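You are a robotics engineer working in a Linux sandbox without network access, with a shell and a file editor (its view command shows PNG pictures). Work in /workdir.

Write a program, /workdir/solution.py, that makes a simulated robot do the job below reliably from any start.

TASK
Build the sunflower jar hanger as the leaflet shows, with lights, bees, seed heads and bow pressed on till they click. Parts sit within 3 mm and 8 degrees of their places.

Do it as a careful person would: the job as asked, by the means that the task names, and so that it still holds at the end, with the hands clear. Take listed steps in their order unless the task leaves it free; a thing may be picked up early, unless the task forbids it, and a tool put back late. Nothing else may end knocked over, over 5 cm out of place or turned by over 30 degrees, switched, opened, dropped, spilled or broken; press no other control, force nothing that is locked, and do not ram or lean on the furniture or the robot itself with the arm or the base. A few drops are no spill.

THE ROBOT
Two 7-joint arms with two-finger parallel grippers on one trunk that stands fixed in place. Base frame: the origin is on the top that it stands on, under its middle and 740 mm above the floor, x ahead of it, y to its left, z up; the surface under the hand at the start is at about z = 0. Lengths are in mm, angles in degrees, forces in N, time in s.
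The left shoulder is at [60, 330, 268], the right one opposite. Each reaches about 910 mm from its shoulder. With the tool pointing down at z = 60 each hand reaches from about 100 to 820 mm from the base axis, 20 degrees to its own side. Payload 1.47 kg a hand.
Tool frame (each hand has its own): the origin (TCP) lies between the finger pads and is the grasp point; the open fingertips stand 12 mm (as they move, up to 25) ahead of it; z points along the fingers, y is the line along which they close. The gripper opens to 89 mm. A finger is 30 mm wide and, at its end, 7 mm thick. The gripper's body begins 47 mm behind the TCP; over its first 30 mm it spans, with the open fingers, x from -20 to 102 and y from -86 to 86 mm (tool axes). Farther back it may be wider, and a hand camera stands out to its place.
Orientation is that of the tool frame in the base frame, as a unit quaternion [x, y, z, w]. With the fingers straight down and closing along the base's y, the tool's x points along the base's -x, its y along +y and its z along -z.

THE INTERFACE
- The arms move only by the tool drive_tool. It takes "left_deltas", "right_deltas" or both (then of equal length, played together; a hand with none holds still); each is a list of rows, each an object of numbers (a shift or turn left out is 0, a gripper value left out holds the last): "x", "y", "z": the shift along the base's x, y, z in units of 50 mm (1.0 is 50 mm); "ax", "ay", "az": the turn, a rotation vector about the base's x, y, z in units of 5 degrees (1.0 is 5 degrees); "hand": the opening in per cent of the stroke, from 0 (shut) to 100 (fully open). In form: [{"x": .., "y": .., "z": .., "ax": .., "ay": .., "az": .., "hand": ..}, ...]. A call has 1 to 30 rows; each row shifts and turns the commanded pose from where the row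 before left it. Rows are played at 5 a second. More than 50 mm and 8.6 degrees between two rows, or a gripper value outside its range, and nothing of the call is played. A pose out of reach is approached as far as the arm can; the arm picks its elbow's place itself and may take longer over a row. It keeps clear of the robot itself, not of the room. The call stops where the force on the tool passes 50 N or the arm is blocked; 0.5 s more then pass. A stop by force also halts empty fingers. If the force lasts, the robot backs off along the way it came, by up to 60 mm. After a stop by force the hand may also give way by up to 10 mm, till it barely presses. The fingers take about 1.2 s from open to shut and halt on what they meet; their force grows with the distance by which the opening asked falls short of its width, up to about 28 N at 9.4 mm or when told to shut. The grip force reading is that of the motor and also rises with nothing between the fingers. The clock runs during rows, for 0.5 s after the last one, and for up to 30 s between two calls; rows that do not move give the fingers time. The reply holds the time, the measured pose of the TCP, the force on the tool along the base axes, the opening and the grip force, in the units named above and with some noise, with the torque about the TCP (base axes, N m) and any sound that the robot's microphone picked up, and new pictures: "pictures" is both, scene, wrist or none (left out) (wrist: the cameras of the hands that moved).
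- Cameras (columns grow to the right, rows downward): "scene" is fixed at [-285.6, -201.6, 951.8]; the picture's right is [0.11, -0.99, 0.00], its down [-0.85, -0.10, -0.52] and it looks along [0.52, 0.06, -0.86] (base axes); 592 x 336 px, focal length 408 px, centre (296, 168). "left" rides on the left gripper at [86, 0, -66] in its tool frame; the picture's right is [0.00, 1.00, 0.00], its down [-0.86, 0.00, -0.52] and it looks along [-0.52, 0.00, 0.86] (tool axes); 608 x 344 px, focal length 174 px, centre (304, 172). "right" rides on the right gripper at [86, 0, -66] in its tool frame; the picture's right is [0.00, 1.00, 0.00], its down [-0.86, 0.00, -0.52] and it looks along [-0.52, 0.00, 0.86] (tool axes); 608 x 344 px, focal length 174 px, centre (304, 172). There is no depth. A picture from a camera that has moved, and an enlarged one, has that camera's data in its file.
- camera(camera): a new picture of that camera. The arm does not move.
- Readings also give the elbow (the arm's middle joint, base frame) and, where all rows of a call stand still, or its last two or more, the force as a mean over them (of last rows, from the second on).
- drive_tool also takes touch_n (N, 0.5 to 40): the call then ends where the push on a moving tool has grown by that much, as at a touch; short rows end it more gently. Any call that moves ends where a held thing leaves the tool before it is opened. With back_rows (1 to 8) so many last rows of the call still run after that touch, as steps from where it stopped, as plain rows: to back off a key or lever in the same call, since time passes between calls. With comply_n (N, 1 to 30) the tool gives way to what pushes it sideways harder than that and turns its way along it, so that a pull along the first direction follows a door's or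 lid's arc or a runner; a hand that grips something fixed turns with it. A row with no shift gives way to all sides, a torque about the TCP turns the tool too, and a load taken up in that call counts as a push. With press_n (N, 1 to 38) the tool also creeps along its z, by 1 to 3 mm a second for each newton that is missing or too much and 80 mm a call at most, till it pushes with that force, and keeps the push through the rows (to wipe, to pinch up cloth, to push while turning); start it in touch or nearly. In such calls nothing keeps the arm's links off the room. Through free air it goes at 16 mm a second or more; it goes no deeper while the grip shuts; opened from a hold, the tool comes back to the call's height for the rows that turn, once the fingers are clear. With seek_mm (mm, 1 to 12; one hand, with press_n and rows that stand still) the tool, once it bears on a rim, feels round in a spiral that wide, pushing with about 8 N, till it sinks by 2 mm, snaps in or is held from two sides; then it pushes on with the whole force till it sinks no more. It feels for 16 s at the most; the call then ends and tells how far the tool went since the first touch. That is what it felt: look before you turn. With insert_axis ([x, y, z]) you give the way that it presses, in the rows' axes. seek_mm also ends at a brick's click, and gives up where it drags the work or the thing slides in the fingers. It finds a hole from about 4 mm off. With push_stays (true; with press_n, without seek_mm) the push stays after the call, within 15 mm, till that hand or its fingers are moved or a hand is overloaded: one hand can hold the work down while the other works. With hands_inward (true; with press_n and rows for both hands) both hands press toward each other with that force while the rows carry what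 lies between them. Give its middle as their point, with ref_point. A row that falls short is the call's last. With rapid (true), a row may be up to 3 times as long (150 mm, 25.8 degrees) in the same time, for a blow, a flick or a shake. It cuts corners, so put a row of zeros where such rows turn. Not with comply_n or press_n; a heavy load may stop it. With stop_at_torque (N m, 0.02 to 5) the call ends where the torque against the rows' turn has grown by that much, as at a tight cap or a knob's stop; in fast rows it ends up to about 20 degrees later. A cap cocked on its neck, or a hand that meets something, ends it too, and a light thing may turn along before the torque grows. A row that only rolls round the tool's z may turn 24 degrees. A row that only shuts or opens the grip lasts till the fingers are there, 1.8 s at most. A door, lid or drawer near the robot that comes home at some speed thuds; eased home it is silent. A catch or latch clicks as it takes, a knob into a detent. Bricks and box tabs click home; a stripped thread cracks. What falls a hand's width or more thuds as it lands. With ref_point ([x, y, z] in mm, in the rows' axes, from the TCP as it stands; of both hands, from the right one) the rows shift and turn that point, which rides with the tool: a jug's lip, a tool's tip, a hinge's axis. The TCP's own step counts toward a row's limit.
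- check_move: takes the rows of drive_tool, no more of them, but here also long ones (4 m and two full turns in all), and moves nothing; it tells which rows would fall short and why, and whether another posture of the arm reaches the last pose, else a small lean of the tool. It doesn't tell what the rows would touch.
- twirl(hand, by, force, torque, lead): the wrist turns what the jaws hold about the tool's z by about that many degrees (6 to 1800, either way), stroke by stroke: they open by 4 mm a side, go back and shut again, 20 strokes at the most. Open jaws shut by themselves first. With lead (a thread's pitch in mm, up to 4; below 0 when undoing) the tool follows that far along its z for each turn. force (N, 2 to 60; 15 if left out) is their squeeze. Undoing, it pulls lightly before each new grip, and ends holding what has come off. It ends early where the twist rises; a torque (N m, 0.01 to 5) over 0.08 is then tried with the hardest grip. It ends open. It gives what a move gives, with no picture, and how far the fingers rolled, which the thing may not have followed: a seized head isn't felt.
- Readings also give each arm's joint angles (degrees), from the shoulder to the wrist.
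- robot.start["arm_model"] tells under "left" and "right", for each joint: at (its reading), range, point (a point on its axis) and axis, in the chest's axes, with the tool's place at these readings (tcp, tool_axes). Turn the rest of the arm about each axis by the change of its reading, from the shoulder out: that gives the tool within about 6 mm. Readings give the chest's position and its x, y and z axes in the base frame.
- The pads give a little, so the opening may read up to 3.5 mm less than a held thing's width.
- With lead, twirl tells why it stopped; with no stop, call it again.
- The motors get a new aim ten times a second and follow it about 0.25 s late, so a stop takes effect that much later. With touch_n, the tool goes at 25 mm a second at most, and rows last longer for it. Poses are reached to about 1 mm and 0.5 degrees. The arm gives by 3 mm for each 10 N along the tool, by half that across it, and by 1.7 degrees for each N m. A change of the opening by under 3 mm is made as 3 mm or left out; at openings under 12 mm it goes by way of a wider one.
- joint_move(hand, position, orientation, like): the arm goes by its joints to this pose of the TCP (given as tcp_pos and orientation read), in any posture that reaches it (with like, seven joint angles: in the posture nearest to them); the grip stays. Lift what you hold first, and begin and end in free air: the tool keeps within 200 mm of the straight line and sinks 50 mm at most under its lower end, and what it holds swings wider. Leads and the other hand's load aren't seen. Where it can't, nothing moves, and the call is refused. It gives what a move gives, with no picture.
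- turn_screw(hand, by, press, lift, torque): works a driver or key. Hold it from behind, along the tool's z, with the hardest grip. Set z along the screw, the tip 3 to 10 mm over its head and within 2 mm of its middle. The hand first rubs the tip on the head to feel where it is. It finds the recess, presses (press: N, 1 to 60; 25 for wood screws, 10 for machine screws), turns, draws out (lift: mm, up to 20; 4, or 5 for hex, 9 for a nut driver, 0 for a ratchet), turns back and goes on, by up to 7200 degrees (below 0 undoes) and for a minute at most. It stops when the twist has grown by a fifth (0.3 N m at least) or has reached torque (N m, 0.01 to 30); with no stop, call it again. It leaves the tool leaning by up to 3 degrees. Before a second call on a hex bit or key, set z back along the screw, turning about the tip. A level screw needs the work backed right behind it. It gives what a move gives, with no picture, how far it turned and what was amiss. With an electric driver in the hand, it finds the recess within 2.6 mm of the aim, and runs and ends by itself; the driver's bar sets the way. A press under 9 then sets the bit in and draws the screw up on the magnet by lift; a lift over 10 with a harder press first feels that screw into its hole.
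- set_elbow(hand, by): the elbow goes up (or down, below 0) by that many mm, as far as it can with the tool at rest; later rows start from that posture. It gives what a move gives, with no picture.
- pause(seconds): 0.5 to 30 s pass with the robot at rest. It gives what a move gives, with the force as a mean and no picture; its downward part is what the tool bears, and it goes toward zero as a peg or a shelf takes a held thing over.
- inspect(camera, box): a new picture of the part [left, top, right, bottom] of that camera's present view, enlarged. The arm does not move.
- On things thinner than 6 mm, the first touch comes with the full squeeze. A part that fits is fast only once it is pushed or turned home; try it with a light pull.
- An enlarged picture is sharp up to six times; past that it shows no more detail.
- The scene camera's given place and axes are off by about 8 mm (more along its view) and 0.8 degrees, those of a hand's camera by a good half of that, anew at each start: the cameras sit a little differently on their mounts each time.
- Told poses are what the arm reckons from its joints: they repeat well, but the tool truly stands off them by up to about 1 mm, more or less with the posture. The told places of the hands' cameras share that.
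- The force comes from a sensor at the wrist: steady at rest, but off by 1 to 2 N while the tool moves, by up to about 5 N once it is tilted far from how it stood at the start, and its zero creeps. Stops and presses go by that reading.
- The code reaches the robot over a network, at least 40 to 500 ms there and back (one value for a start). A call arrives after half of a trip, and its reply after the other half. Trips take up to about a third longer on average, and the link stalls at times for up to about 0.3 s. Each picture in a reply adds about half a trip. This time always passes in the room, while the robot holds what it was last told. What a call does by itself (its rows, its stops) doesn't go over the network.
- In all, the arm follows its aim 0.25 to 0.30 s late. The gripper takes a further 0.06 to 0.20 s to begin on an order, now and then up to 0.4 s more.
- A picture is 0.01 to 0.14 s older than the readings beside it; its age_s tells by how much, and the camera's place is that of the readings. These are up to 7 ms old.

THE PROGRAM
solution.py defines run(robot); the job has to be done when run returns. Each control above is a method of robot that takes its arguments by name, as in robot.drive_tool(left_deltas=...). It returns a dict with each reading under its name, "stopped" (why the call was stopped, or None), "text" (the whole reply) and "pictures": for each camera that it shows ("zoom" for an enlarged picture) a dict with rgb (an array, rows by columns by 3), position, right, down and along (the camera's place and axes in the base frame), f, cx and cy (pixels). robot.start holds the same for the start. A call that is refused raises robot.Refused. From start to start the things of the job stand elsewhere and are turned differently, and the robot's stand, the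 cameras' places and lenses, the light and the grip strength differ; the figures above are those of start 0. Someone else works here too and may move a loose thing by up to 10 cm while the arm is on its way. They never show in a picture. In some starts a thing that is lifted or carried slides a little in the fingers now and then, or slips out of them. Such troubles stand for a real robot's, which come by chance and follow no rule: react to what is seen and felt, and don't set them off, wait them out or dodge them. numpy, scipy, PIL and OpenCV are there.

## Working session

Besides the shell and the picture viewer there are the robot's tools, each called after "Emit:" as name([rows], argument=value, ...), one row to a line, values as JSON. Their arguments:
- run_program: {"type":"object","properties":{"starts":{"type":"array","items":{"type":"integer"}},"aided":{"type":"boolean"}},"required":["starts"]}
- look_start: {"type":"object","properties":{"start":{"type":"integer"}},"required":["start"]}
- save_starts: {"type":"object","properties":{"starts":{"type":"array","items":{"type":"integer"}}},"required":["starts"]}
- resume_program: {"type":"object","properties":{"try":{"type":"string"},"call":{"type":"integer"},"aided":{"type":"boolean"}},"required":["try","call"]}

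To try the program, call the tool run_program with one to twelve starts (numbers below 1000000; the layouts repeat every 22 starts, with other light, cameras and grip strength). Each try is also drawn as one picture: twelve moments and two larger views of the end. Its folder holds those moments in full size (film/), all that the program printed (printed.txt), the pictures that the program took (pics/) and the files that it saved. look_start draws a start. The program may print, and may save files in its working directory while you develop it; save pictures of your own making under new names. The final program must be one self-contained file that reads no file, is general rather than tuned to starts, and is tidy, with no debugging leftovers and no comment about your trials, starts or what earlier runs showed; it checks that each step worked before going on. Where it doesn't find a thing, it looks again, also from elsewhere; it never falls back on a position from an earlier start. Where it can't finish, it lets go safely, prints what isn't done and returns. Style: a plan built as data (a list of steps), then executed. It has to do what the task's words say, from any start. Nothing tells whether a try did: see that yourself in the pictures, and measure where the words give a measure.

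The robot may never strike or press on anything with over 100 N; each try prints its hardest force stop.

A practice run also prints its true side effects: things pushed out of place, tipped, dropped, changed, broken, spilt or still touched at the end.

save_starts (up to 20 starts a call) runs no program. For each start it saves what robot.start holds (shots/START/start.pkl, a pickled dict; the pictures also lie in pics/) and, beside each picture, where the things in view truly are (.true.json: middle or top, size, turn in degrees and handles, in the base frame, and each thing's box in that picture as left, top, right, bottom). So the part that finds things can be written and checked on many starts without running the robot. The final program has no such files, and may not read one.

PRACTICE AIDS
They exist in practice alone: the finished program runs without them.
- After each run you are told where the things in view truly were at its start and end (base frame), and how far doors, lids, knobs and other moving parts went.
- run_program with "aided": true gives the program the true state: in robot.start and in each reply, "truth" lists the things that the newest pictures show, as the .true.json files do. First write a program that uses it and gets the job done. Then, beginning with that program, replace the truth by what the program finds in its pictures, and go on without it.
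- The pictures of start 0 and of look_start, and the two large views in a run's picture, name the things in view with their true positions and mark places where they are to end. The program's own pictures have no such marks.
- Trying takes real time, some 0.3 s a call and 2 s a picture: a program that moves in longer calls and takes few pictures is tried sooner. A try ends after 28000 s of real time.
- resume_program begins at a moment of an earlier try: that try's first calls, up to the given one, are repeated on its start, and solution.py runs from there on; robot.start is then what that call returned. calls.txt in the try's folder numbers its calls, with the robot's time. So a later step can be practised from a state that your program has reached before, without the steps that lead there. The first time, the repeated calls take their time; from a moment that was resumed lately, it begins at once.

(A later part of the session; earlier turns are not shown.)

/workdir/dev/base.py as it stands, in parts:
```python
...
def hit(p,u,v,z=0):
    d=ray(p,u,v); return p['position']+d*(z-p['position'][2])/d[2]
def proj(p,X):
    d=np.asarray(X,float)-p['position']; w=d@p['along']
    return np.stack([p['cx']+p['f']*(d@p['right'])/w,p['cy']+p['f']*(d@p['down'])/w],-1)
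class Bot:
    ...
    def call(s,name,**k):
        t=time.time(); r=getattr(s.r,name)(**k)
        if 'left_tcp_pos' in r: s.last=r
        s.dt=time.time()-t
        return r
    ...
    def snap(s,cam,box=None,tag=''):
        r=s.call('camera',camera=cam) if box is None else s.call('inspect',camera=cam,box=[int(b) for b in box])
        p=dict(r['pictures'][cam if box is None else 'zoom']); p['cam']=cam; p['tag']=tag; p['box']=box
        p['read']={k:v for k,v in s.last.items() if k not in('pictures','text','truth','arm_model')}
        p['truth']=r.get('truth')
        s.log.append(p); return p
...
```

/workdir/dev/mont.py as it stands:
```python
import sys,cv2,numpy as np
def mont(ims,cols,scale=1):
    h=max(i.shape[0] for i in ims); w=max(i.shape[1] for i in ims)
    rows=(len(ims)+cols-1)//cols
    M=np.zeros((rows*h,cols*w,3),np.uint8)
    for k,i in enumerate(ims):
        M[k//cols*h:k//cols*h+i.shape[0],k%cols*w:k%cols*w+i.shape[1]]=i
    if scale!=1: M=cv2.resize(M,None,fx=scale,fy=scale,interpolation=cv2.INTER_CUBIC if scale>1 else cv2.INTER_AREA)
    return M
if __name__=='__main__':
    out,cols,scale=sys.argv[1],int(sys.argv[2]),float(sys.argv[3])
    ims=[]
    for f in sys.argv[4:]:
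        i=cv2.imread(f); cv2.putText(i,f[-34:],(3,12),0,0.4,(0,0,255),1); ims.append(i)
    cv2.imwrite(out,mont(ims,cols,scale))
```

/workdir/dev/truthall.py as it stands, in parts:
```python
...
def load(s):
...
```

```bash
cd /workdir; cut -c1-230 runs/005_start0/printed.txt | head -52; python3 - <<'E'
import sys; sys.path.insert(0,'/workdir/dev')
from base import *
from mont import mont
L=pickle.load(open('runs/005_start0/log.pkl','rb'))
P=[p for p in L if p['tag']=='panel']
cv2.imwrite('v/a.png',cv2.resize(P[1]['rgb'][::-1,::-1,::-1],None,fx=2.5,fy=2.5,interpolation=cv2.INTER_CUBIC))
Z=[p['rgb'][::-1,::-1,::-1][:,80:528] for p in L if p['box'] is not None and p['tag'] in('leaf','lo','sy','red','brown','so','band','plate')]
cv2.imwrite('v/b.png',mont([Z[i] for i in (0,1,3,4,6,7,9,10,12,13,15,16,18,19,21,22)],4))
E
```

```text
left to [300. 330. 300.] err [-0.8  0.2 -0.2] [-0.11  0.    0.  ] q [39.5, -55.4, -24.6, 142.8, -19.9, 90.0, -155.0] t 2.2 real 1.1
right to [ 480. -280.  250.] err [ 0.   0.1 -0.6] [ 0.13 -0.15  0.22] q [90.6, -73.7, -62.6, 133.0, -60.8, 78.4, -175.5] t 4.5 real 1.2
right to [ 610.4 -163.6  129.4] err [ 0.2 -0.2  0.7] [-0.1   0.28 -0.17] q [125.7, -70.7, -91.0, 111.9, -76.3, 63.7, -167.4] t 6.8 real 1.2
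right to [ 420. -280.  250.] err [-0.7  0.9 -0.2] [-0.22 -0.13  0.1 ] q [92.1, -60.2, -58.8, 130.3, -48.0, 91.2, -138.7] t 9.9 real 1.3
right to [ 300.4 -228.9  147.6] err [ 0.6 -0.3  0.1] [-0.16 -0.02 -0.23] q [79.8, -60.2, -68.4, 151.2, -31.3, 73.9, -94.1] t 12.8 real 1.7
right to [ 268.  -200.7  120.3] err [-0.2 -1.  -0.5] [ 0.11 -0.04  0.04] q [76.4, -53.8, -48.6, 166.4, -42.7, 63.2, -74.1] t 16.5 real 1.1
right to [ 263.8 -212.   120.3] err [0.3 1.5 0.2] [ 0.23 -0.11  0.  ] q [80.8, -63.1, -53.8, 166.6, -49.4, 71.2, -110.6] t 20.5 real 1.5
right to [ 259.6 -236.7  146. ] err [ 0.1 -0.7  0.1] [-0.06 -0.15  0.03] q [82.4, -78.7, -52.3, 165.3, -51.1, 87.8, -158.2] t 25.0 real 1.6
right to [ 283.3 -212.   150. ] err [0.5 0.2 0.4] [0.13 0.4  0.1 ] q [90.5, -55.8, -61.8, 150.8, -35.9, 79.8, -119.7] t 29.4 real 1.7
right to [ 278.  -195.1  120.3] err [-0.6 -0.   0.1] [-0.18  0.15 -0.18] q [69.3, -44.0, -41.0, 165.2, -33.3, 56.0, -42.3] t 34.7 real 2.2
right to [ 302.4 -187.3  146. ] err [-0.5  0.7  0.1] [-0.1   0.21  0.18] q [61.3, -36.6, -31.2, 159.4, -22.0, 55.3, -0.8] t 39.1 real 1.5
right to [ 282.4 -220.2  178.7] err [ 0.2 -0.1 -0.2] [ 0.28 -0.05 -0.21] q [61.5, -68.5, -50.2, 163.7, -29.8, 67.2, -56.1] t 43.6 real 1.6
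right to [ 420. -380.  250.] err [ 0.5 -0.5  0.2] [0.06 0.22 0.09] q [77.4, -61.4, -59.1, 129.6, -48.7, 92.5, -114.1] t 47.9 real 1.4
right to [ 558.2 -475.4   81.4] err [ 0.3 -0.1 -0.2] [ 0.21 -0.24  0.05] q [115.2, -69.7, -100.4, 87.4, -59.3, 98.5, -151.1] t 50.1 real 1.7
right to [ 517.7 -468.3   84.1] err [-0.5 -0.1  0.3] [-0.05 -0.02 -0.03] q [83.6, -69.2, -90.0, 128.6, -80.4, 69.8, -137.7] t 52.7 real 1.3
right to [ 532.1 -469.5   85.6] err [0.9 0.4 0.8] [-0.04  0.16 -0.26] q [94.0, -64.1, -94.2, 116.6, -68.0, 75.3, -93.2] t 55.9 real 1.6
right to [ 533.  -469.1  126.4] err [-1.  -0.4  0. ] [ 0.04 -0.16  0.16] q [92.6, -62.6, -89.1, 115.2, -64.6, 79.4, -94.3] t 57.5 real 0.7
right to [ 445.2 -424.4   81.4] err [ 1.3 -0.3 -0. ] [-0.14  0.13 -0.11] q [95.9, -70.1, -90.6, 117.9, -59.2, 95.5, -138.1] t 60.2 real 1.4
right to [ 404.7 -417.3   84.1] err [-0.7  0.1 -0.2] [ 0.16 -0.15  0.11] q [64.7, -75.8, -80.6, 152.7, -82.8, 74.8, -130.9] t 62.8 real 1.1
right to [ 419.1 -418.5   85.6] err [ 0.6 -0.4 -0.2] [-0.1   0.06 -0.  ] q [75.0, -68.2, -82.9, 141.8, -70.9, 77.3, -83.9] t 66.0 real 1.6
right to [ 419.7 -418.9  125.4] err [-0.5  0.9  0. ] [-0.06 -0.1   0.  ] q [73.9, -67.9, -76.0, 140.2, -65.5, 81.7, -85.0] t 67.7 real 0.7
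right to [ 535.2 -258.4   81.4] err [-0.2 -0.8 -0. ] [-0.08  0.35  0.12] q [128.1, -73.2, -94.7, 99.0, -57.4, 94.7, -125.0] t 70.3 real 1.6
right to [ 494.7 -251.3   84.1] err [ 0.2  0.  -0.4] [ 0.31  0.06 -0.11] q [107.2, -68.1, -87.2, 135.3, -82.0, 73.2, -106.4] t 73.0 real 1.3
right to [ 509.1 -252.5   85.6] err [ 0.1 -0.5 -0. ] [-0.24  0.27  0.1 ] q [113.7, -66.0, -90.3, 124.4, -70.0, 76.7, -64.4] t 76.2 real 1.6
right to [ 509.2 -253.   125.6] err [-0.3 -0.2 -0.6] [ 0.04 -0.16  0.  ] q [112.4, -63.6, -85.3, 123.0, -65.2, 79.9, -65.9] t 77.8 real 0.7
right to [ 738.2 -333.4   81.4] err [-33.   13.9   7.7] [-1.49 -2.64 -7.06] q [169.4, -80.9, -104.1, 20.5, -66.6, 109.3, -152.1] t 80.1 real 1.4
right to [ 697.7 -326.3   84.1] err [ 0.4 -1.7 -0.5] [-0.27 -0.11 -0.16] q [128.8, -80.9, -91.3, 90.2, -88.9, 82.2, -130.5] t 82.8 real 1.3
right to [ 712.1 -327.5   85.6] err [0.2 0.7 0.3] [ 0.1  -0.06 -0.1 ] q [139.5, -80.5, -92.2, 71.7, -80.4, 90.8, -88.8] t 86.0 real 1.5
right to [ 712.3 -326.8  125.9] err [ 0.1 -0.8  0.6] [-0.16 -0.04  0.1 ] q [140.4, -77.2, -90.4, 69.5, -78.0, 94.0, -89.7] t 87.6 real 0.6
right to [ 648.2 -601.4   81.4] err [ 5.8 33.4  5.7] [-1.23 -1.98 -5.93] q [149.4, -81.8, -98.4, 19.9, -78.4, 112.7, -174.6] t 90.0 real 1.3
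right to [ 607.7 -594.3   84.1] err [0.4 0.4 0.3] [-0.15 -0.13 -0.26] q [95.9, -83.8, -88.2, 98.2, -87.9, 81.7, -155.2] t 92.7 real 1.2
right to [ 622.1 -595.5   85.6] err [ 0.3 -0.2  0.2] [ 0.26 -0.02  0.25] q [107.4, -80.7, -90.5, 82.0, -80.5, 90.6, -110.8] t 96.0 real 1.5
right to [ 622.4 -595.7  125.8] err [0.7 0.1 0.6] [ 0.04 -0.16 -0.  ] q [108.2, -77.4, -88.3, 80.0, -77.6, 93.6, -111.6] t 97.5 real 0.7
right to [ 787.2 -481.4   81.4] err [-87.7 -61.6  23.1] [ -6.29  -8.81 -26.14] q [151.5, -80.8, -96.2, 19.8, -78.5, 106.0, -151.5] t 99.1 real 0.9
right to [ 746.7 -474.3   84.1] err [ 0.4  1.5 -0.1] [ 0.14 -0.14  0.34] q [129.0, -82.3, -93.0, 69.2, -86.5, 81.0, -151.9] t 101.7 real 1.2
right to [ 761.1 -475.5   85.6] err [ 0.6  0.6 -0. ] [-0.3   0.17 -0.1 ] q [151.9, -82.3, -96.6, 31.6, -80.6, 93.3, -116.6] t 104.9 real 1.5
right to [ 761.7 -474.9  125.6] err [-2.   0.2 -0.5] [0. 0. 0.] q [158.7, -79.4, -98.7, 19.8, -78.5, 97.2, -121.5] t 106.8 real 0.8
right to [ 400. -450.  300.] err [ 1.6 -1.1  0.2] [ 0.11  0.23 -0.11] q [81.9, -76.7, -51.1, 120.7, -55.8, 114.2, -145.1] t 110.1 real 1.7
left to [280. 150. 250.] err [-0.2  0.3  0. ] [-0.17  0.19  0.08] q [74.2, -44.3, -27.6, 145.9, -19.3, 75.7, -166.3] t 112.5 real 1.3
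left to [270.1 -40.1  83.4] err [ 0.2 -0.2 -0.5] [ 0.15  0.02 -0.28] q [79.0, 19.5, -22.2, 117.0, 12.2, 65.3, -175.5] t 115.0 real 1.3
left to [241.  -11.   86.1] err [-0.3  0.8  0.4] [-0.01  0.19 -0.  ] q [83.1, -6.5, -21.3, 153.5, -12.8, 23.5, -152.0] t 117.6 real 1.1
STOP stopped in row 9 (left hand): the arm was blocked (forearm on something outside); the commanded pose is now the measured one
left to [252.3 -20.3  87.6] err [-7.1 -6.4 -0.5] [-0.58 -1.09  4.  ] q [154.6, -40.9, -90.1, 138.6, -54.2, 55.1, -173.9] t 121.9 real 1.8
left to [245.2 -26.7 127.1] err [0.5 0.1 1.2] [-0.08 -0.08 -0.16] q [149.7, -42.6, -81.2, 136.9, -50.7, 61.9, -175.5] t 123.5 real 0.6
left to [104.1 -80.1  81.4] err [57.5 21.2 17.6] [ -7.9   -3.52 -20.56] q [175.5, -46.6, -93.9, 127.4, -44.4, 70.0, -137.5] t 125.3 real 1.0
left to [ 75.  -51.   84.1] err [7.7 0.4 1.2] [ 1.6   1.33 -1.53] q [169.2, -30.9, -82.6, 147.2, -55.2, 45.2, -97.4] t 127.5 real 1.0
left to [ 86.3 -60.3  85.6] err [ 0.  -0.8  0.5] [0.01 0.16 0.18] q [175.5, -28.1, -90.0, 141.4, -40.4, 46.4, -163.9] t 130.7 real 1.4
left to [ 86.3 -61.1 126.1] err [ 0.3  0.3 -0.1] [0. 0. 0.] q [166.8, -30.2, -78.4, 139.6, -37.6, 53.6, -165.2] t 132.3 real 0.6
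left to [ 155.1 -129.1   81.4] err [-52.7  53.4  35.4] [-16.24  -5.17 -42.36] q [175.5, -18.2, -90.6, 135.0, -21.7, 50.5, -167.8] t 133.6 real 0.7
left to [ 126.  -100.    84.1] err [-9.3 12.2 15.3] [  4.89   3.11 -18.46] q [175.2, -28.3, -91.7, 138.1, -44.0, 45.8, -128.5] t 135.8 real 1.0
left to [ 137.3 -109.3   85.6] err [-18.6  20.1  13.8] [-4.28 -0.86 33.34] q [175.3, -32.4, -91.4, 137.4, -48.2, 48.4, -129.0] t 137.2 real 0.5
left to [118.7 -89.2 139.4] err [ 0.2  0.3 -0.2] [0. 0. 0.] q [168.2, -33.2, -81.5, 135.6, -44.2, 54.6, -131.4] t 138.8 real 0.6
```

View /workdir/v/a.png

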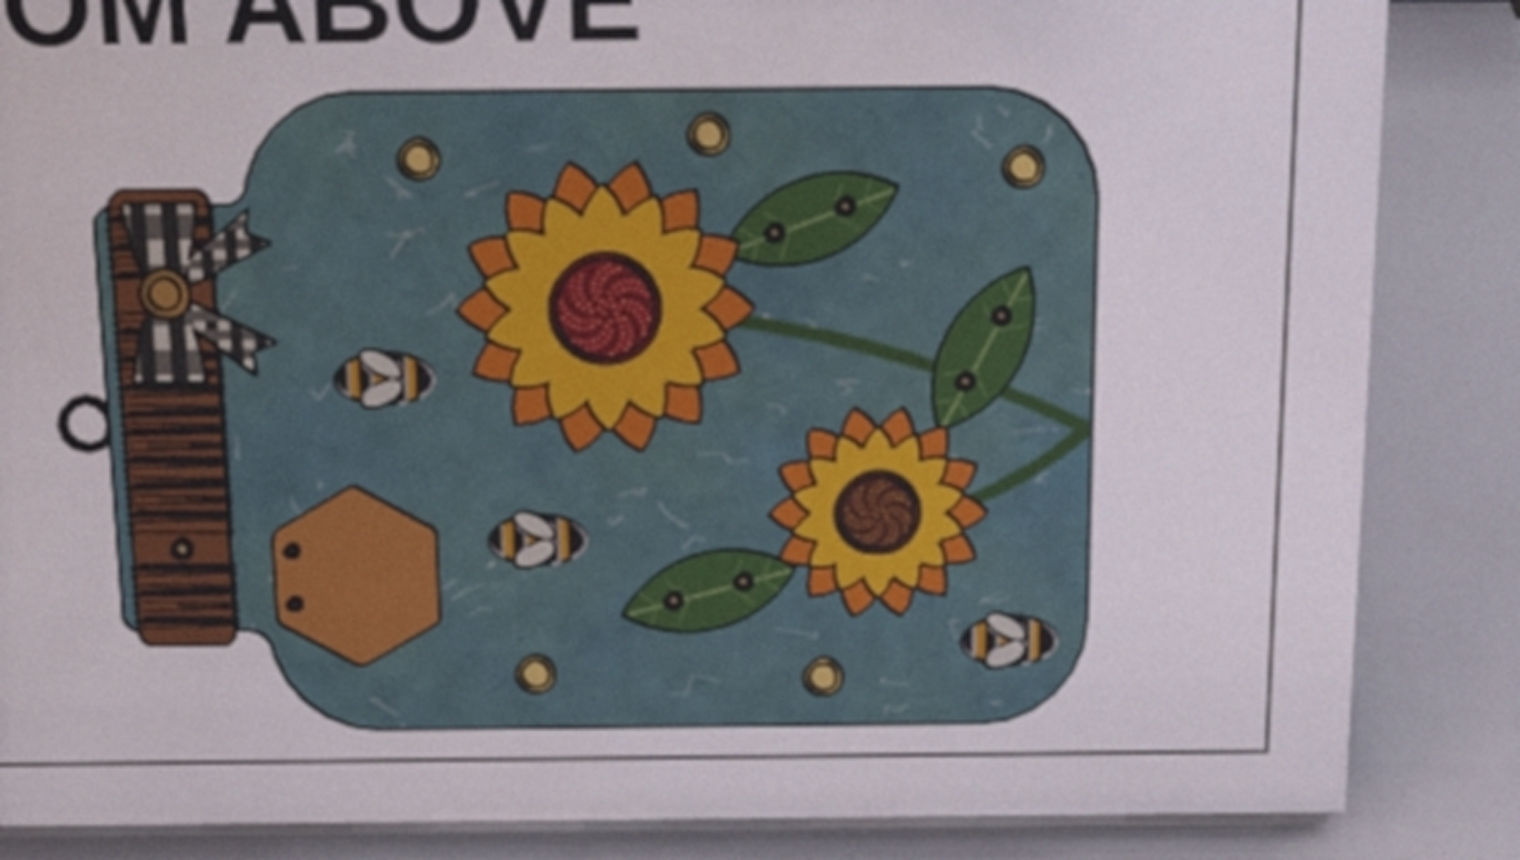

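View /workdir/v/b.png

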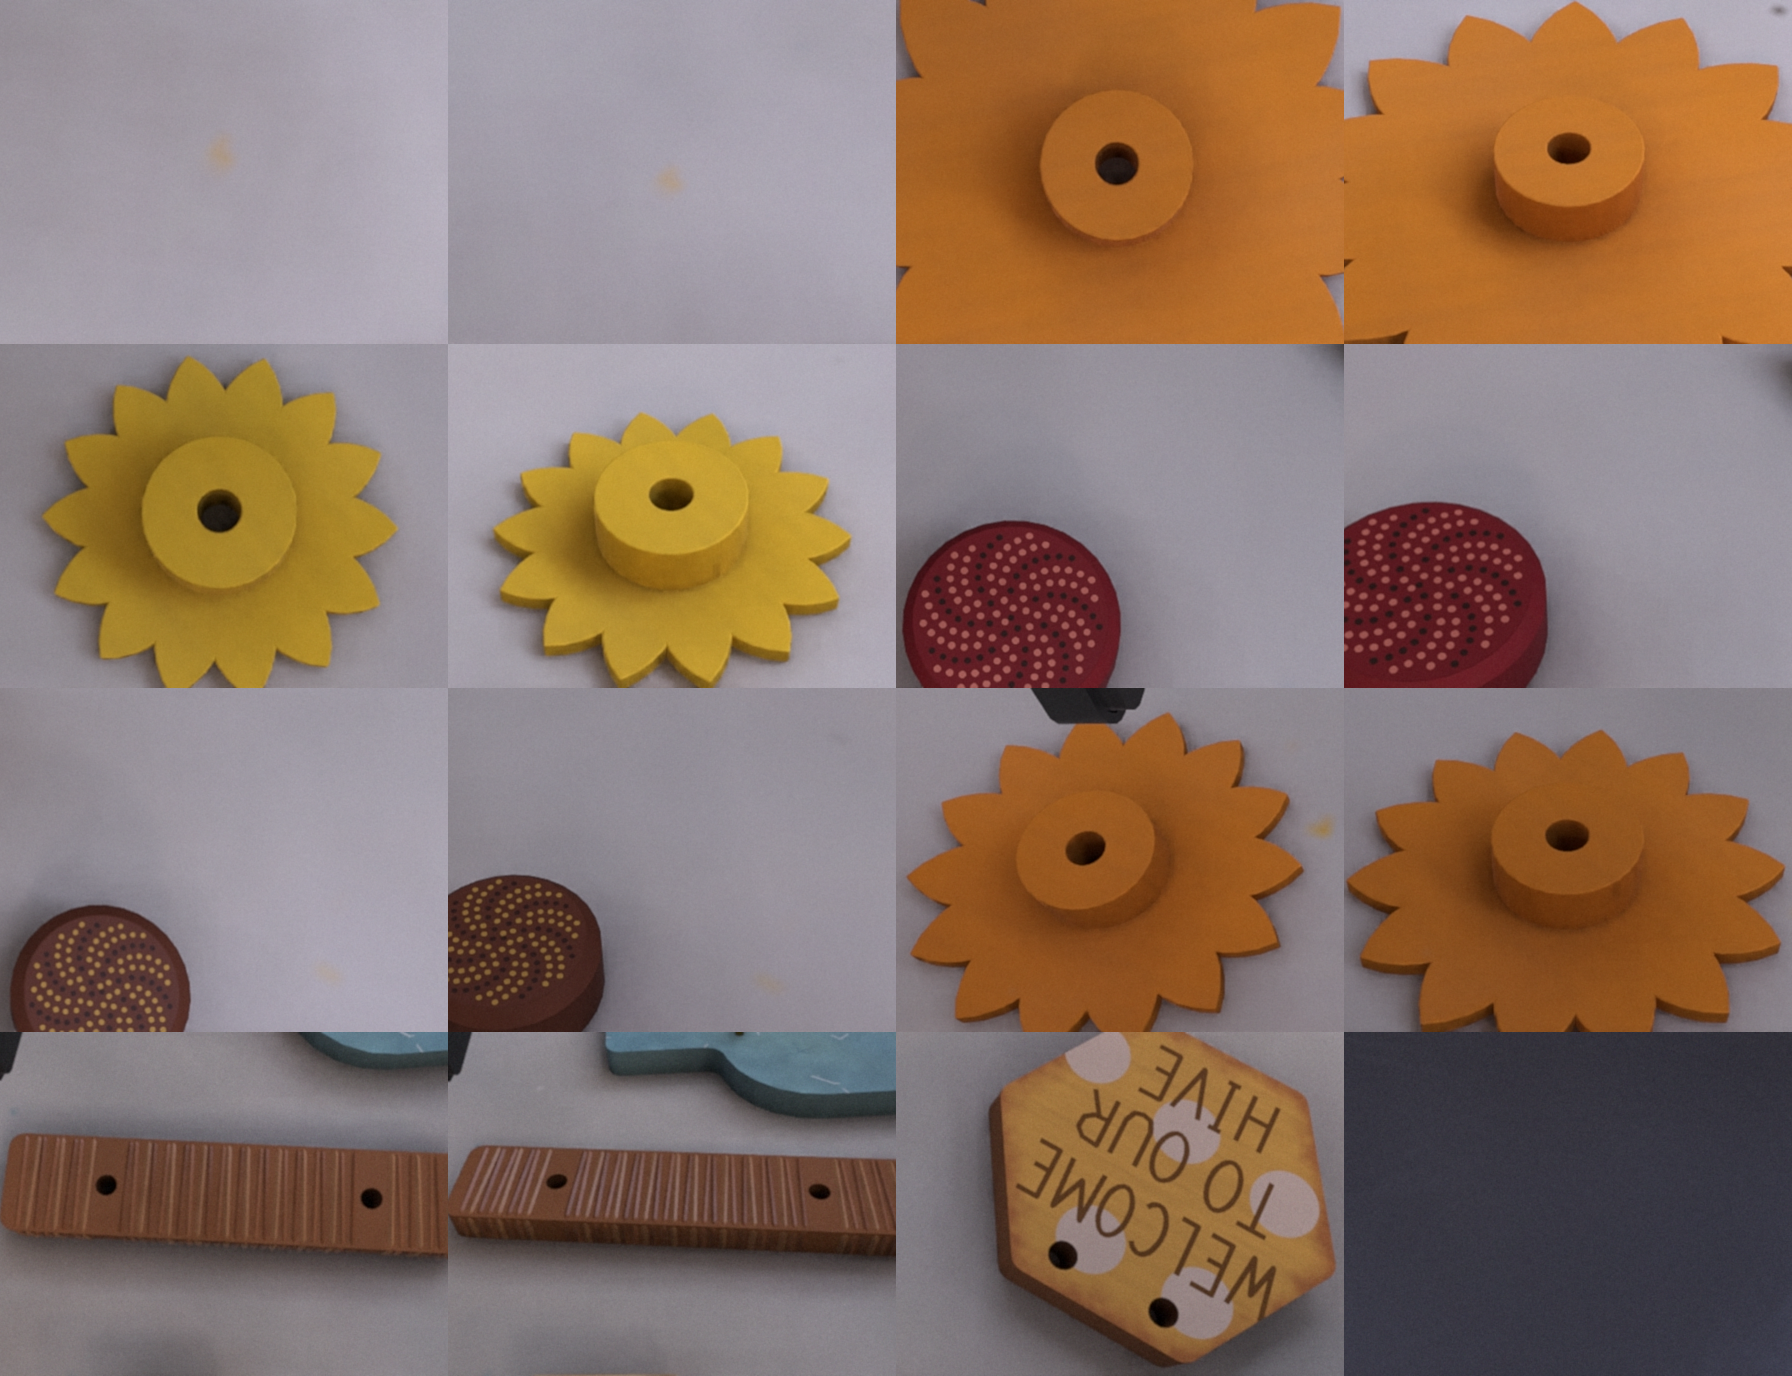

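```bash
cd /workdir; cat >> dev/base.py <<'E'
def ortho(p,x0,x1,y0,y1,res,z=0):
    """rows: x from x1 down to x0; cols: y from y1 to y0"""
    X,Y=np.meshgrid(np.arange(x1,x0,-res),np.arange(y1,y0,-res),indexing='ij')
    P=np.stack([X,Y,np.full(X.shape,float(z))],-1)
    uv=proj(p,P).astype(np.float32)-0.5
    uv[(P-p['position'])@p['along']<10]=-100
    return cv2.remap(p['rgb'],uv[...,0],uv[...,1],cv2.INTER_LINEAR)
E
python3 - <<'E'
import sys; sys.path.insert(0,'/workdir/dev')
from base import *
from mont import mont
ims=[]
for s in range(22):
    S=pickle.load(open(f'shots/{s}/start.pkl','rb'))
    im=ortho(S['pictures']['scene'],-300,1100,-1000,700,4.5)[...,::-1].copy()
    px=lambda x,y:(int((700-y)/4.5),int((1100-x)/4.5))
    for y in(330,-330): cv2.circle(im,px(60,y),14,(0,0,255),1); 
    cv2.circle(im,px(60,330),int(715/4.5),(255,0,0),1);cv2.circle(im,px(60,-330),int(715/4.5),(0,160,0),1)
    cv2.putText(im,str(s),(3,22),0,0.8,(0,0,255),2); ims.append(im)
    print(s,S['left_tcp_pos'],S['right_tcp_pos'],S['left_joint angles'],S['pictures']['scene']['position'],S['pictures']['left']['f'],S['pictures']['right']['f'])
cv2.imwrite('v/a.png',mont(ims,5))
E
```

```text
0 [379.8, 95.7, 297.3] [410.8, -213.4, 298.4] [54.5, -16.7, -16.0, 122.0, -4.7, 74.2, -139.6] [-285.6 -201.6  951.8] 174.2 174.2
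1 [381.1, 90.0, 306.8] [498.4, -339.9, 267.2] [43.3, -15.3, -5.8, 119.8, -1.6, 75.4, -141.8] [  36.8 -188.3 1151.3] 174.2 174.2
2 [380.7, 90.8, 322.1] [477.7, -300.9, 260.2] [42.8, -15.5, -5.3, 117.4, -1.5, 78.0, -141.9] [  31.2 -102.8 1156.7] 174.2 174.2
3 [442.7, 134.1, 275.4] [403.5, -227.0, 283.4] [46.8, -9.6, -18.3, 118.9, -3.2, 70.2, -150.2] [ 516.  -904.8  892.4] 174.2 174.2
4 [385.7, 66.5, 313.1] [363.5, -360.4, 315.0] [36.1, -11.7, 2.6, 115.4, 0.5, 76.4, -141.5] [-694.7  164.7 1089.1] 174.2 174.2
5 [364.3, 144.6, 328.1] [387.1, -253.9, 325.3] [61.3, -26.6, -23.6, 123.6, -10.4, 81.1, -138.4] [-92.5 -21.3 781.5] 174.2 174.2
6 [523.3, 5.2, 302.6] [417.6, -299.0, 247.2] [16.6, 18.8, 23.0, 82.1, -7.4, 80.5, -140.3] [-92.8 -31.5 784.8] 174.2 174.2
7 [390.3, 33.3, 277.5] [386.7, -254.1, 323.7] [40.5, -6.5, 1.3, 115.9, 0.4, 70.5, -138.1] [-95.3 -23.9 779.8] 174.2 174.2
8 [426.4, 179.7, 282.9] [427.4, -178.6, 238.6] [39.0, -16.5, -14.8, 124.2, -4.4, 71.8, -153.9] [-134.   266.1  953. ] 174.2 174.2
9 [389.9, 29.6, 278.9] [397.4, -238.5, 270.4] [32.6, -6.2, 9.3, 115.3, 1.1, 70.8, -138.7] [-89.2 -17.4 783.6] 174.2 174.2
10 [389.5, 40.6, 310.7] [478.3, -373.5, 260.9] [32.5, -8.0, 8.2, 112.0, 1.2, 75.9, -139.7] [  19.8  -55.4 1213.5] 174.2 174.2
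11 [462.0, 29.1, 276.9] [451.9, -374.3, 242.7] [23.2, 4.9, 14.2, 103.2, -1.3, 72.1, -142.2] [ -30.    83.5 1145.7] 174.2 174.2
12 [430.5, 169.6, 240.5] [414.0, -207.0, 324.6] [38.7, -13.4, -14.2, 128.5, -3.6, 64.6, -153.6] [-162.2  258.4  994.4] 174.2 174.2
13 [462.0, 31.9, 297.0] [344.5, -308.9, 343.8] [26.2, 4.1, 10.8, 100.8, -0.8, 75.0, -142.8] [-89.1 -20.7 784.5] 174.2 174.2
14 [457.2, 70.2, 242.5] [376.3, -268.0, 331.0] [28.4, 0.5, 4.8, 114.0, 0.0, 65.5, -146.8] [-147.6  240.   997.2] 174.2 174.2
15 [389.8, 39.0, 306.2] [352.4, -300.5, 333.1] [40.5, -7.6, 0.8, 112.4, 0.1, 75.2, -138.6] [-144.1  -46.9 1177.7] 174.2 174.2
16 [379.6, 96.7, 312.7] [347.4, -181.0, 343.3] [43.7, -16.3, -6.6, 119.6, -1.9, 76.6, -142.1] [-88.3 -11.6 783.3] 174.2 174.2
17 [383.8, 77.2, 300.3] [469.4, -310.0, 274.2] [39.7, -13.2, -1.6, 118.9, -0.4, 74.3, -141.7] [ -54.7  -80.4 1207.9] 174.2 174.2
18 [365.5, 389.6, 315.7] [458.9, 60.6, 274.7] [-45.4, -37.5, 24.9, 132.0, 15.1, 82.9, 153.1] [-300.9 1037.2 1097.3] 174.2 174.2
19 [452.1, 97.9, 269.7] [424.7, -184.5, 281.1] [27.4, -4.0, 3.1, 114.6, 0.2, 69.5, -149.6] [ -50.3 -138.1 1160.4] 174.2 174.2
20 [454.7, 85.4, 269.2] [456.3, -315.2, 246.7] [26.9, -2.4, 4.8, 112.9, 0.3, 69.4, -148.4] [ -39.4  -50.7 1170.8] 174.2 174.2
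21 [455.5, 82.6, 276.1] [398.3, -235.6, 319.2] [28.7, -2.2, 3.3, 111.4, 0.1, 70.7, -148.1] [-748.1 1783.2  519. ] 174.2 174.2
```

View /workdir/v/a.png

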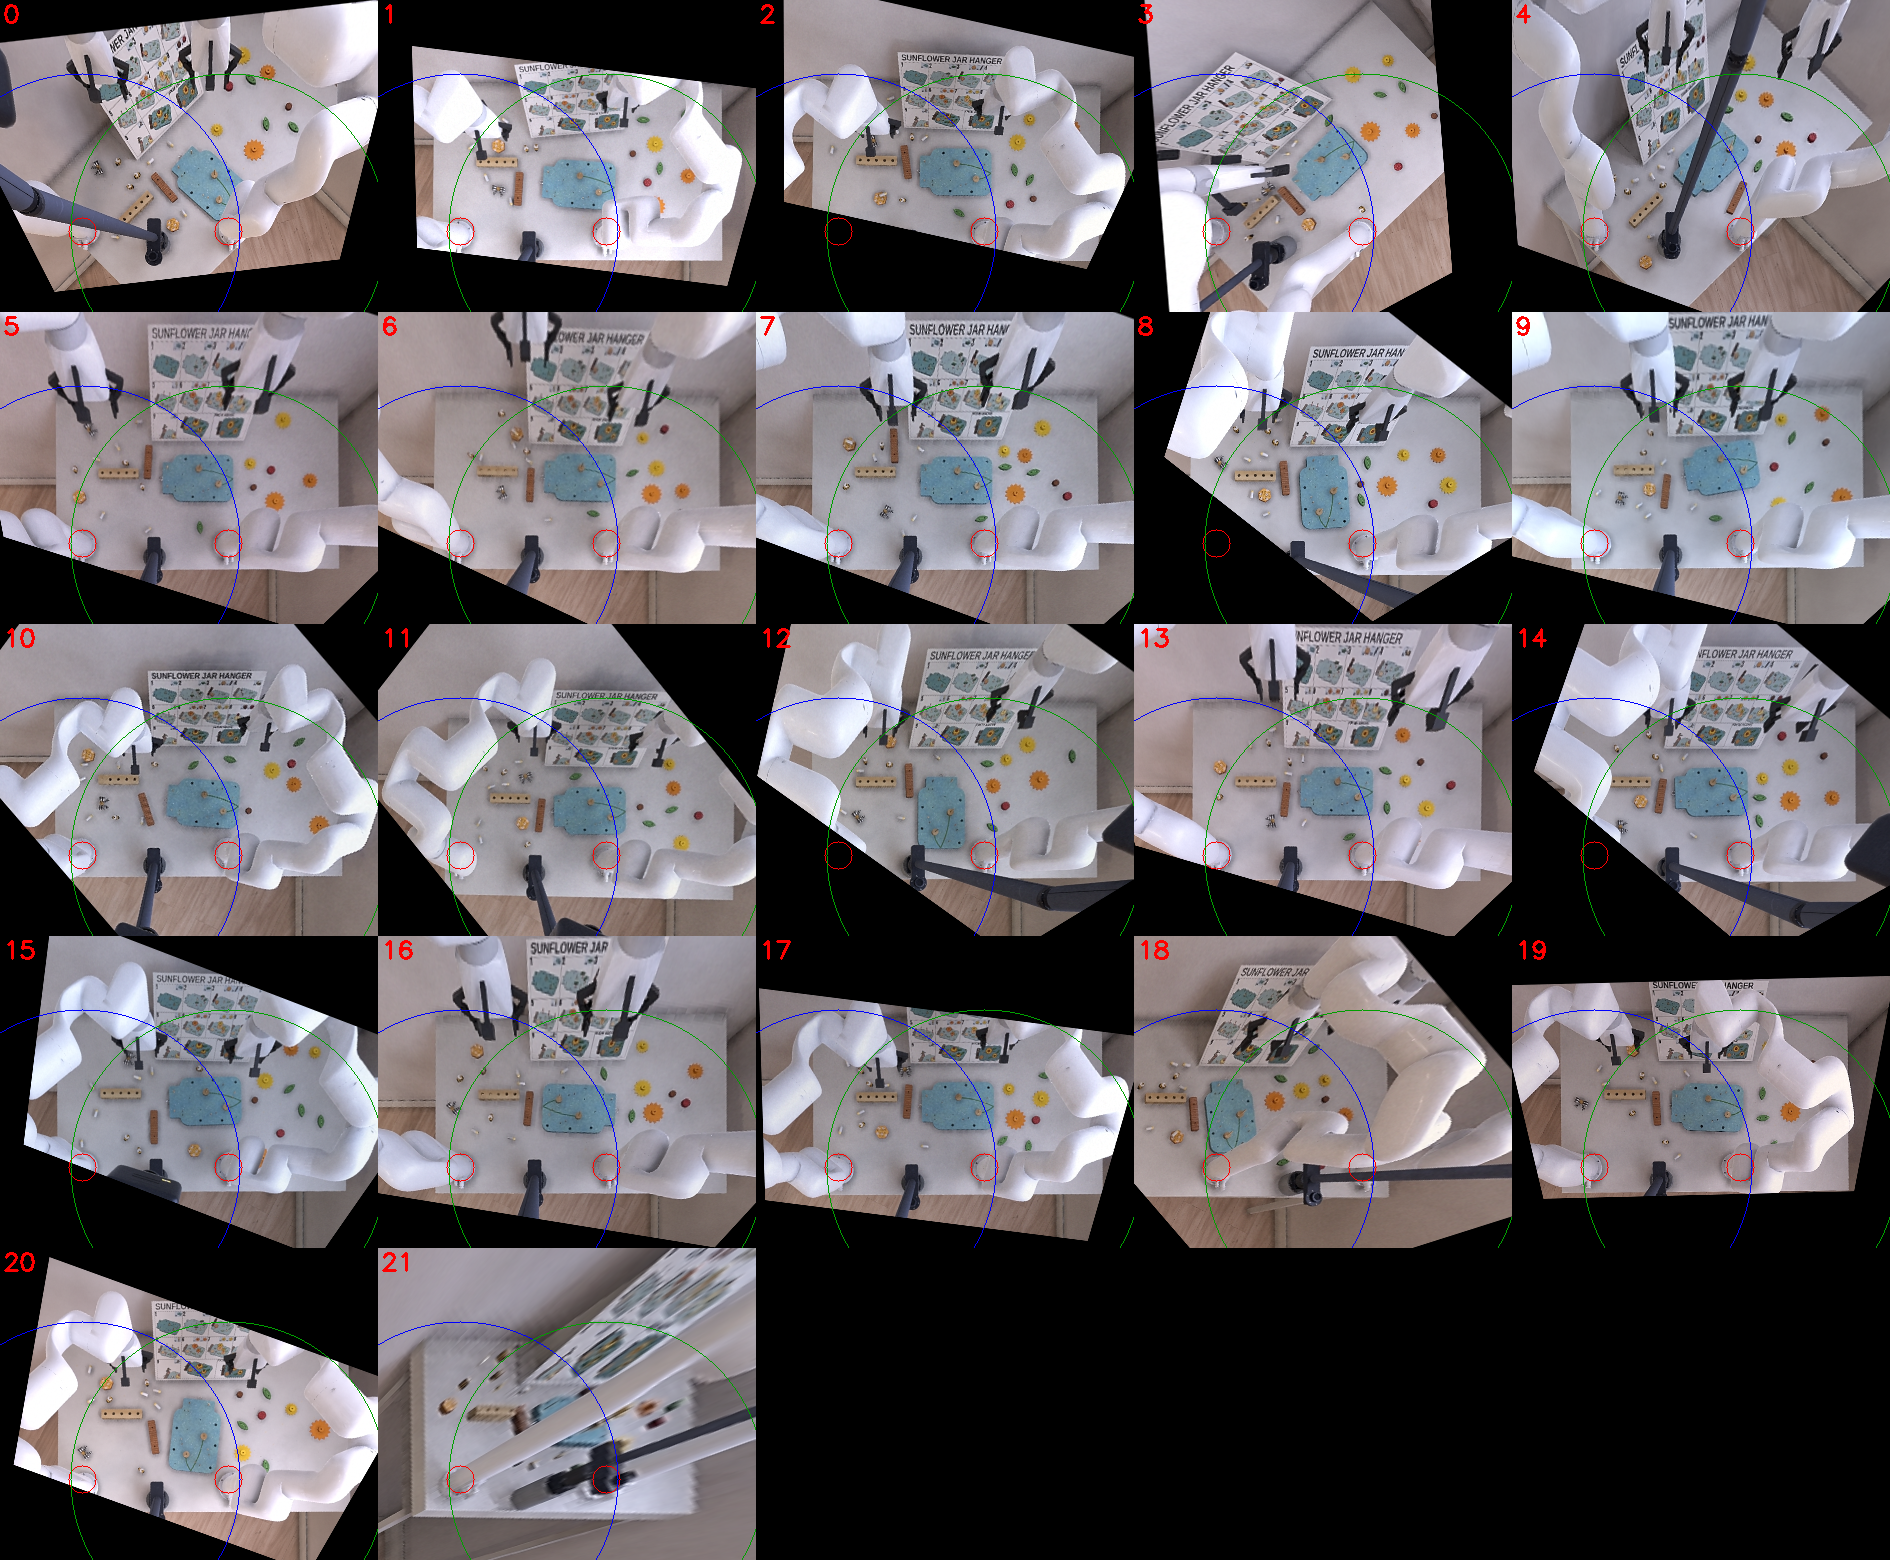

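```bash
cd /workdir; cat > dev/kin.py <<'E'
import numpy as np
from scipy.spatial.transform import Rotation as Rot
def rodr(a,t):
    K=np.array([[0,-a[2],a[1]],[a[2],0,-a[0]],[-a[1],a[0],0]])
    return np.eye(3)+np.sin(t)*K+(1-np.cos(t))*K@K
class Arm:
    def __init__(s,m,chest):
        s.at=np.array(m['at']); s.P=np.array(m['point'])+chest; A=np.array(m['axis']); s.A=A/np.linalg.norm(A,axis=1)[:,None]
        s.tcp=np.array(m['tcp'])+chest; s.R=np.array(m['tool_axes']).T; s.lim=np.array(m['range'])
    def fk(s,q):
        R=np.eye(3); t=np.zeros(3); P=[];A=[]
        for i in range(7):
            P.append(R@s.P[i]+t); A.append(R@s.A[i])
            Ri=rodr(s.A[i],np.radians(q[i]-s.at[i])); t=R@(s.P[i]-Ri@s.P[i])+t; R=R@Ri
        return R@s.tcp+t,R@s.R,np.array(P),np.array(A)
    def jac(s,q):
        p,R,P,A=s.fk(q); return p,R,np.vstack([np.cross(A,p-P).T/1000,A.T])
    def line(s,q,p1,R1,W=np.ones(7),n=30):
        q=np.array(q,float); p0,R0,_,_=s.fk(q); w=Rot.from_matrix(R1@R0.T).as_rotvec()
        for k in range(1,n+1):
            pt=p0+(p1-p0)*k/n; Rt=Rot.from_rotvec(w*k/n).as_matrix()@R0
            for _ in range(2):
                p,R,J=s.jac(q); e=np.r_[(pt-p)/1000,Rot.from_matrix(Rt@R.T).as_rotvec()]
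                q+=np.degrees(W*(J.T@np.linalg.solve(J*W@J.T+1e-6*np.eye(6),e)))
        return q
E
python3 - <<'E'
import sys; sys.path.insert(0,'/workdir/dev')
from base import *
from kin import *
import re
np.set_printoptions(suppress=True,linewidth=200)
S=pickle.load(open('shots/0/start.pkl','rb'))
A={h:Arm(S['arm_model'][h],np.array([0,0,268.])) for h in('left','right')}
for h in A:
    p,R,P,Ax=A[h].fk(np.zeros(7)); print(h,p.round(1),R.round(3).tolist(),P.round(1).tolist(),Ax.round(3).tolist())
prev={h:np.array(S[h+'_joint angles']) for h in A}
for l in open('runs/005_start0/printed.txt').readlines()[:42]:
    m=re.match(r'(\w+) to \[(.*?)\] err \[(.*?)\].* q (\[.*?\])',l)
    if not m: continue
    h=m[1]; q=np.array(eval(m[4])); p=np.array(m[2].split(),float)+np.array(m[3].split(),float)
    pf,Rf,_,_=A[h].fk(q)
    qs=A[h].line(prev[h],pf,Rf)
    print(h,(pf-p).round(1),(q-prev[h]).round(),(q-qs).round(1))
    prev[h]=q
E
```

```text
left [ -40.8  330.  1150.5] [[-1.0, -0.0, 0.0], [0.0, -1.0, -0.0], [0.0, -0.0, 1.0]] [[60.0, 330.0, 268.0], [60.0, 330.0, 268.0], [60.0, 330.0, 561.0], [112.5, 330.0, 561.1], [35.1, 329.9, 903.6], [35.1, 329.9, 903.6], [-40.8, 330.0, 1000.7]] [[0.0, 0.0, -1.0], [-0.0, 1.0, 0.0], [-0.0, 0.0, -1.0], [-0.0, 1.0, 0.0], [-0.0, 0.0, -1.0], [-0.0, 1.0, 0.0], [-0.0, 0.0, -1.0]]
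right [ -41.1 -330.1 1150.4] [[-1.0, 0.0, -0.0], [-0.0, -1.0, -0.0], [-0.0, -0.0, 1.0]] [[60.0, -330.0, 268.0], [60.0, -330.0, 268.0], [60.0, -330.0, 561.1], [112.5, -330.0, 561.1], [35.0, -330.0, 903.6], [35.0, -330.0, 903.6], [-41.0, -330.1, 1000.6]] [[0.0, 0.0, 1.0], [-0.0, 1.0, 0.0], [-0.0, -0.0, 1.0], [-0.0, 1.0, 0.0], [-0.0, -0.0, 1.0], [-0.0, 1.0, 0.0], [-0.0, -0.0, 1.0]]
left [-0.   0.  -0.1] [-15. -39.  -9.  21. -15.  16. -15.] [-0.3  0.1  0.1  0.   0.1 -0.1 -0.2]
right [0.1 0.3 0.3] [ 26. -46. -25.   7. -44.   1. -30.] [ 19.9 -30.3  -3.   -3.6 -27.6  23.8  19.6]
right [-0.3  0.3 -0.2] [ 35.   3. -28. -21. -16. -15.   8.] [ 0.   0.5 -0.3  0.   0.4 -0.4 -0.1]
right [ 0.2  0.2 -0.1] [-34.  10.  32.  18.  28.  28.  29.] [-0.  0.  0.  0.  0. -0. -0.]
right [ 0.3 -0.2  0.3] [-12.   0. -10.  21.  17. -17.  45.] [ 0.1 -0.2 -0.1 -0.  -0.1  0.1  0.1]
right [-0.   0.5  0.1] [ -3.   6.  20.  15. -11. -11.  20.] [-0.6  0.5  0.6  0.1  0.6 -0.5 -0.5]
right [0.2 0.2 0.2] [  4.  -9.  -5.   0.  -7.   8. -36.] [ 0.3 -0.4 -0.3 -0.  -0.3  0.3  0.3]
right [-0.   0.3  0.1] [  2. -16.   2.  -1.  -2.  17. -48.] [-0.  0.  0.  0.  0. -0. -0.]
right [-0.1 -0.1 -0.2] [  8.  23. -10. -14.  15.  -8.  38.] [ 0.1 -0.1 -0.1 -0.  -0.1  0.1  0.1]
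right [0.3 0.2 0.1] [-21.  12.  21.  14.   3. -24.  77.] [-0.2  0.1  0.2  0.   0.1 -0.1 -0.1]
right [ 0.4  0.1 -0.1] [-8.  7. 10. -6. 11. -1. 42.] [-0.5  0.2  0.5  0.   0.4 -0.1 -0.3]
right [0.1 0.  0.4] [  0. -32. -19.   4.  -8.  12. -55.] [ 0.4 -0.4 -0.3 -0.1 -0.5  0.3  0.5]
right [ 0.4 -0.1  0.2] [ 16.   7.  -9. -34. -19.  25. -58.] [-0.1  0.2 -0.   0.   0.1 -0.1 -0.1]
right [-0.2  0.1 -0.2] [ 38.  -8. -41. -42. -11.   6. -37.] [ 0.1  0.6 -0.6  0.1  0.6 -0.5 -0.2]
right [-0.2  0.2 -0.2] [-32.   0.  10.  41. -21. -29.  13.] [ 0.  -0.5  0.2 -0.  -0.3  0.5  0.1]
right [0.  0.8 0.1] [ 10.   5.  -4. -12.  12.   6.  44.] [ 0.   0.3 -0.2  0.   0.2 -0.2 -0.1]
right [0.4 0.4 0.4] [-1.  1.  5. -1.  3.  4. -1.] [ 0.  -0.7  0.4 -0.1 -0.5  0.6  0.2]
right [-0.2 -0.1 -0.1] [  3.  -7.  -2.   3.   5.  16. -44.] [-0.   0.1 -0.   0.   0.1 -0.1 -0. ]
right [ 0.2 -0.3  0.1] [-31.  -6.  10.  35. -24. -21.   7.] [-0.1  0.4 -0.   0.   0.2 -0.3 -0. ]
right [ 0.  -0.2 -0.3] [ 10.   8.  -2. -11.  12.   2.  47.] [-0.   0.3 -0.   0.   0.1 -0.2 -0.1]
right [ 0.  -0.1 -0.1] [-1.  0.  7. -2.  5.  4. -1.] [ 0.1 -0.5  0.1 -0.  -0.3  0.4  0.2]
right [ 0.1  0.2 -0.3] [ 54.  -5. -19. -41.   8.  13. -40.] [ 0.   0.7 -0.5  0.1  0.6 -0.6 -0.3]
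right [-0.2  0.1 -0.1] [-21.   5.   8.  36. -25. -22.  19.] [-0.   0.2 -0.   0.   0.1 -0.1 -0. ]
right [ 0.6 -0.2 -0. ] [  6.   2.  -3. -11.  12.   4.  42.] [ 0.  -0.7  0.3 -0.  -0.5  0.6  0.2]
right [ 0.1 -0.3  0.1] [-1.  2.  5. -1.  5.  3. -2.] [-0.1  0.5 -0.2  0.   0.4 -0.4 -0.2]
right [-0.1 -0.1  0. ] [  57.  -17.  -19. -102.   -1.   29.  -86.] [ 2.9 -0.7 -0.  -5.1 -1.   1.  -2. ]
right [ 0.4 -0.3 -0.4] [-41.   0.  13.  70. -22. -27.  22.] [-82.7  -5.1 -17.2 139.3  21.6   4.7  54.7]
right [ 0.1 -0.8  0.3] [ 11.   0.  -1. -18.   8.   9.  42.] [ 0.   0.1 -0.1  0.   0.1 -0.1 -0. ]
right [-0.2  0.1  0. ] [ 1.  3.  2. -2.  2.  3. -1.] [-0.   0.2 -0.3  0.   0.3 -0.2 -0. ]
right [0.3 0.4 0.3] [  9.  -5.  -8. -50.  -0.  19. -85.] [ 2.1 -0.  -1.5 -3.5  0.6  0.1 -1.6]
right [ 0.   0.5 -0. ] [-54.  -2.  10.  78. -10. -31.  19.] [-94.2   0.9   4.  155.1  -0.7  -4.8  61.5]
right [ 0.1 -0.5 -0.2] [ 12.   3.  -2. -16.   7.   9.  44.] [-0.   0.2 -0.2  0.   0.2 -0.2 -0. ]
right [ 0.1  0.7 -0.5] [ 1.  3.  2. -2.  3.  3. -1.] [-0.   0.3 -0.4  0.   0.4 -0.3 -0.1]
right [-0.3 -0.3  0.2] [ 43.  -3.  -8. -60.  -1.  12. -40.] [ 2.2 -0.2 -0.4 -3.7 -0.3  0.3 -1.6]
right [-0.  -0.6  0.2] [-22.  -2.   3.  49.  -8. -25.  -0.] [-57.8   4.1   0.4  97.1   0.2  -3.9  39.5]
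right [0.1 0.5 0.2] [ 23.   0.  -4. -38.   6.  12.  35.] [ 0.   0.2 -0.9  0.   0.9 -0.3 -0. ]
right [-0.  -0.5 -0.3] [  7.   3.  -2. -12.   2.   4.  -5.] [ 1.1  0.1 -1.8 -1.7  1.5 -0.2 -0.7]
right [ 0.2 -0.1 -0.4] [-77.   3.  48. 101.  23.  17. -24.] [1564.2 -188.7 -221.3  366.9 1102.7 -416.6  -28.1]
left [0.1 0.2 0.2] [ 35.  11.  -3.   3.   1. -14. -11.] [ 9.9 -2.9 -7.5 -0.4 -5.8  2.   5.9]
left [0.7 0.1 0.5] [  5.  64.   5. -29.  32. -10.  -9.] [-7.5 -1.3  8.1  0.2 -3.1 -0.7  2.4]
left [-0.3 -0.4 -0.1] [  4. -26.   1.  36. -25. -42.  24.] [-0.3  0.   0.3  0.   0.1 -0.  -0.1]
```

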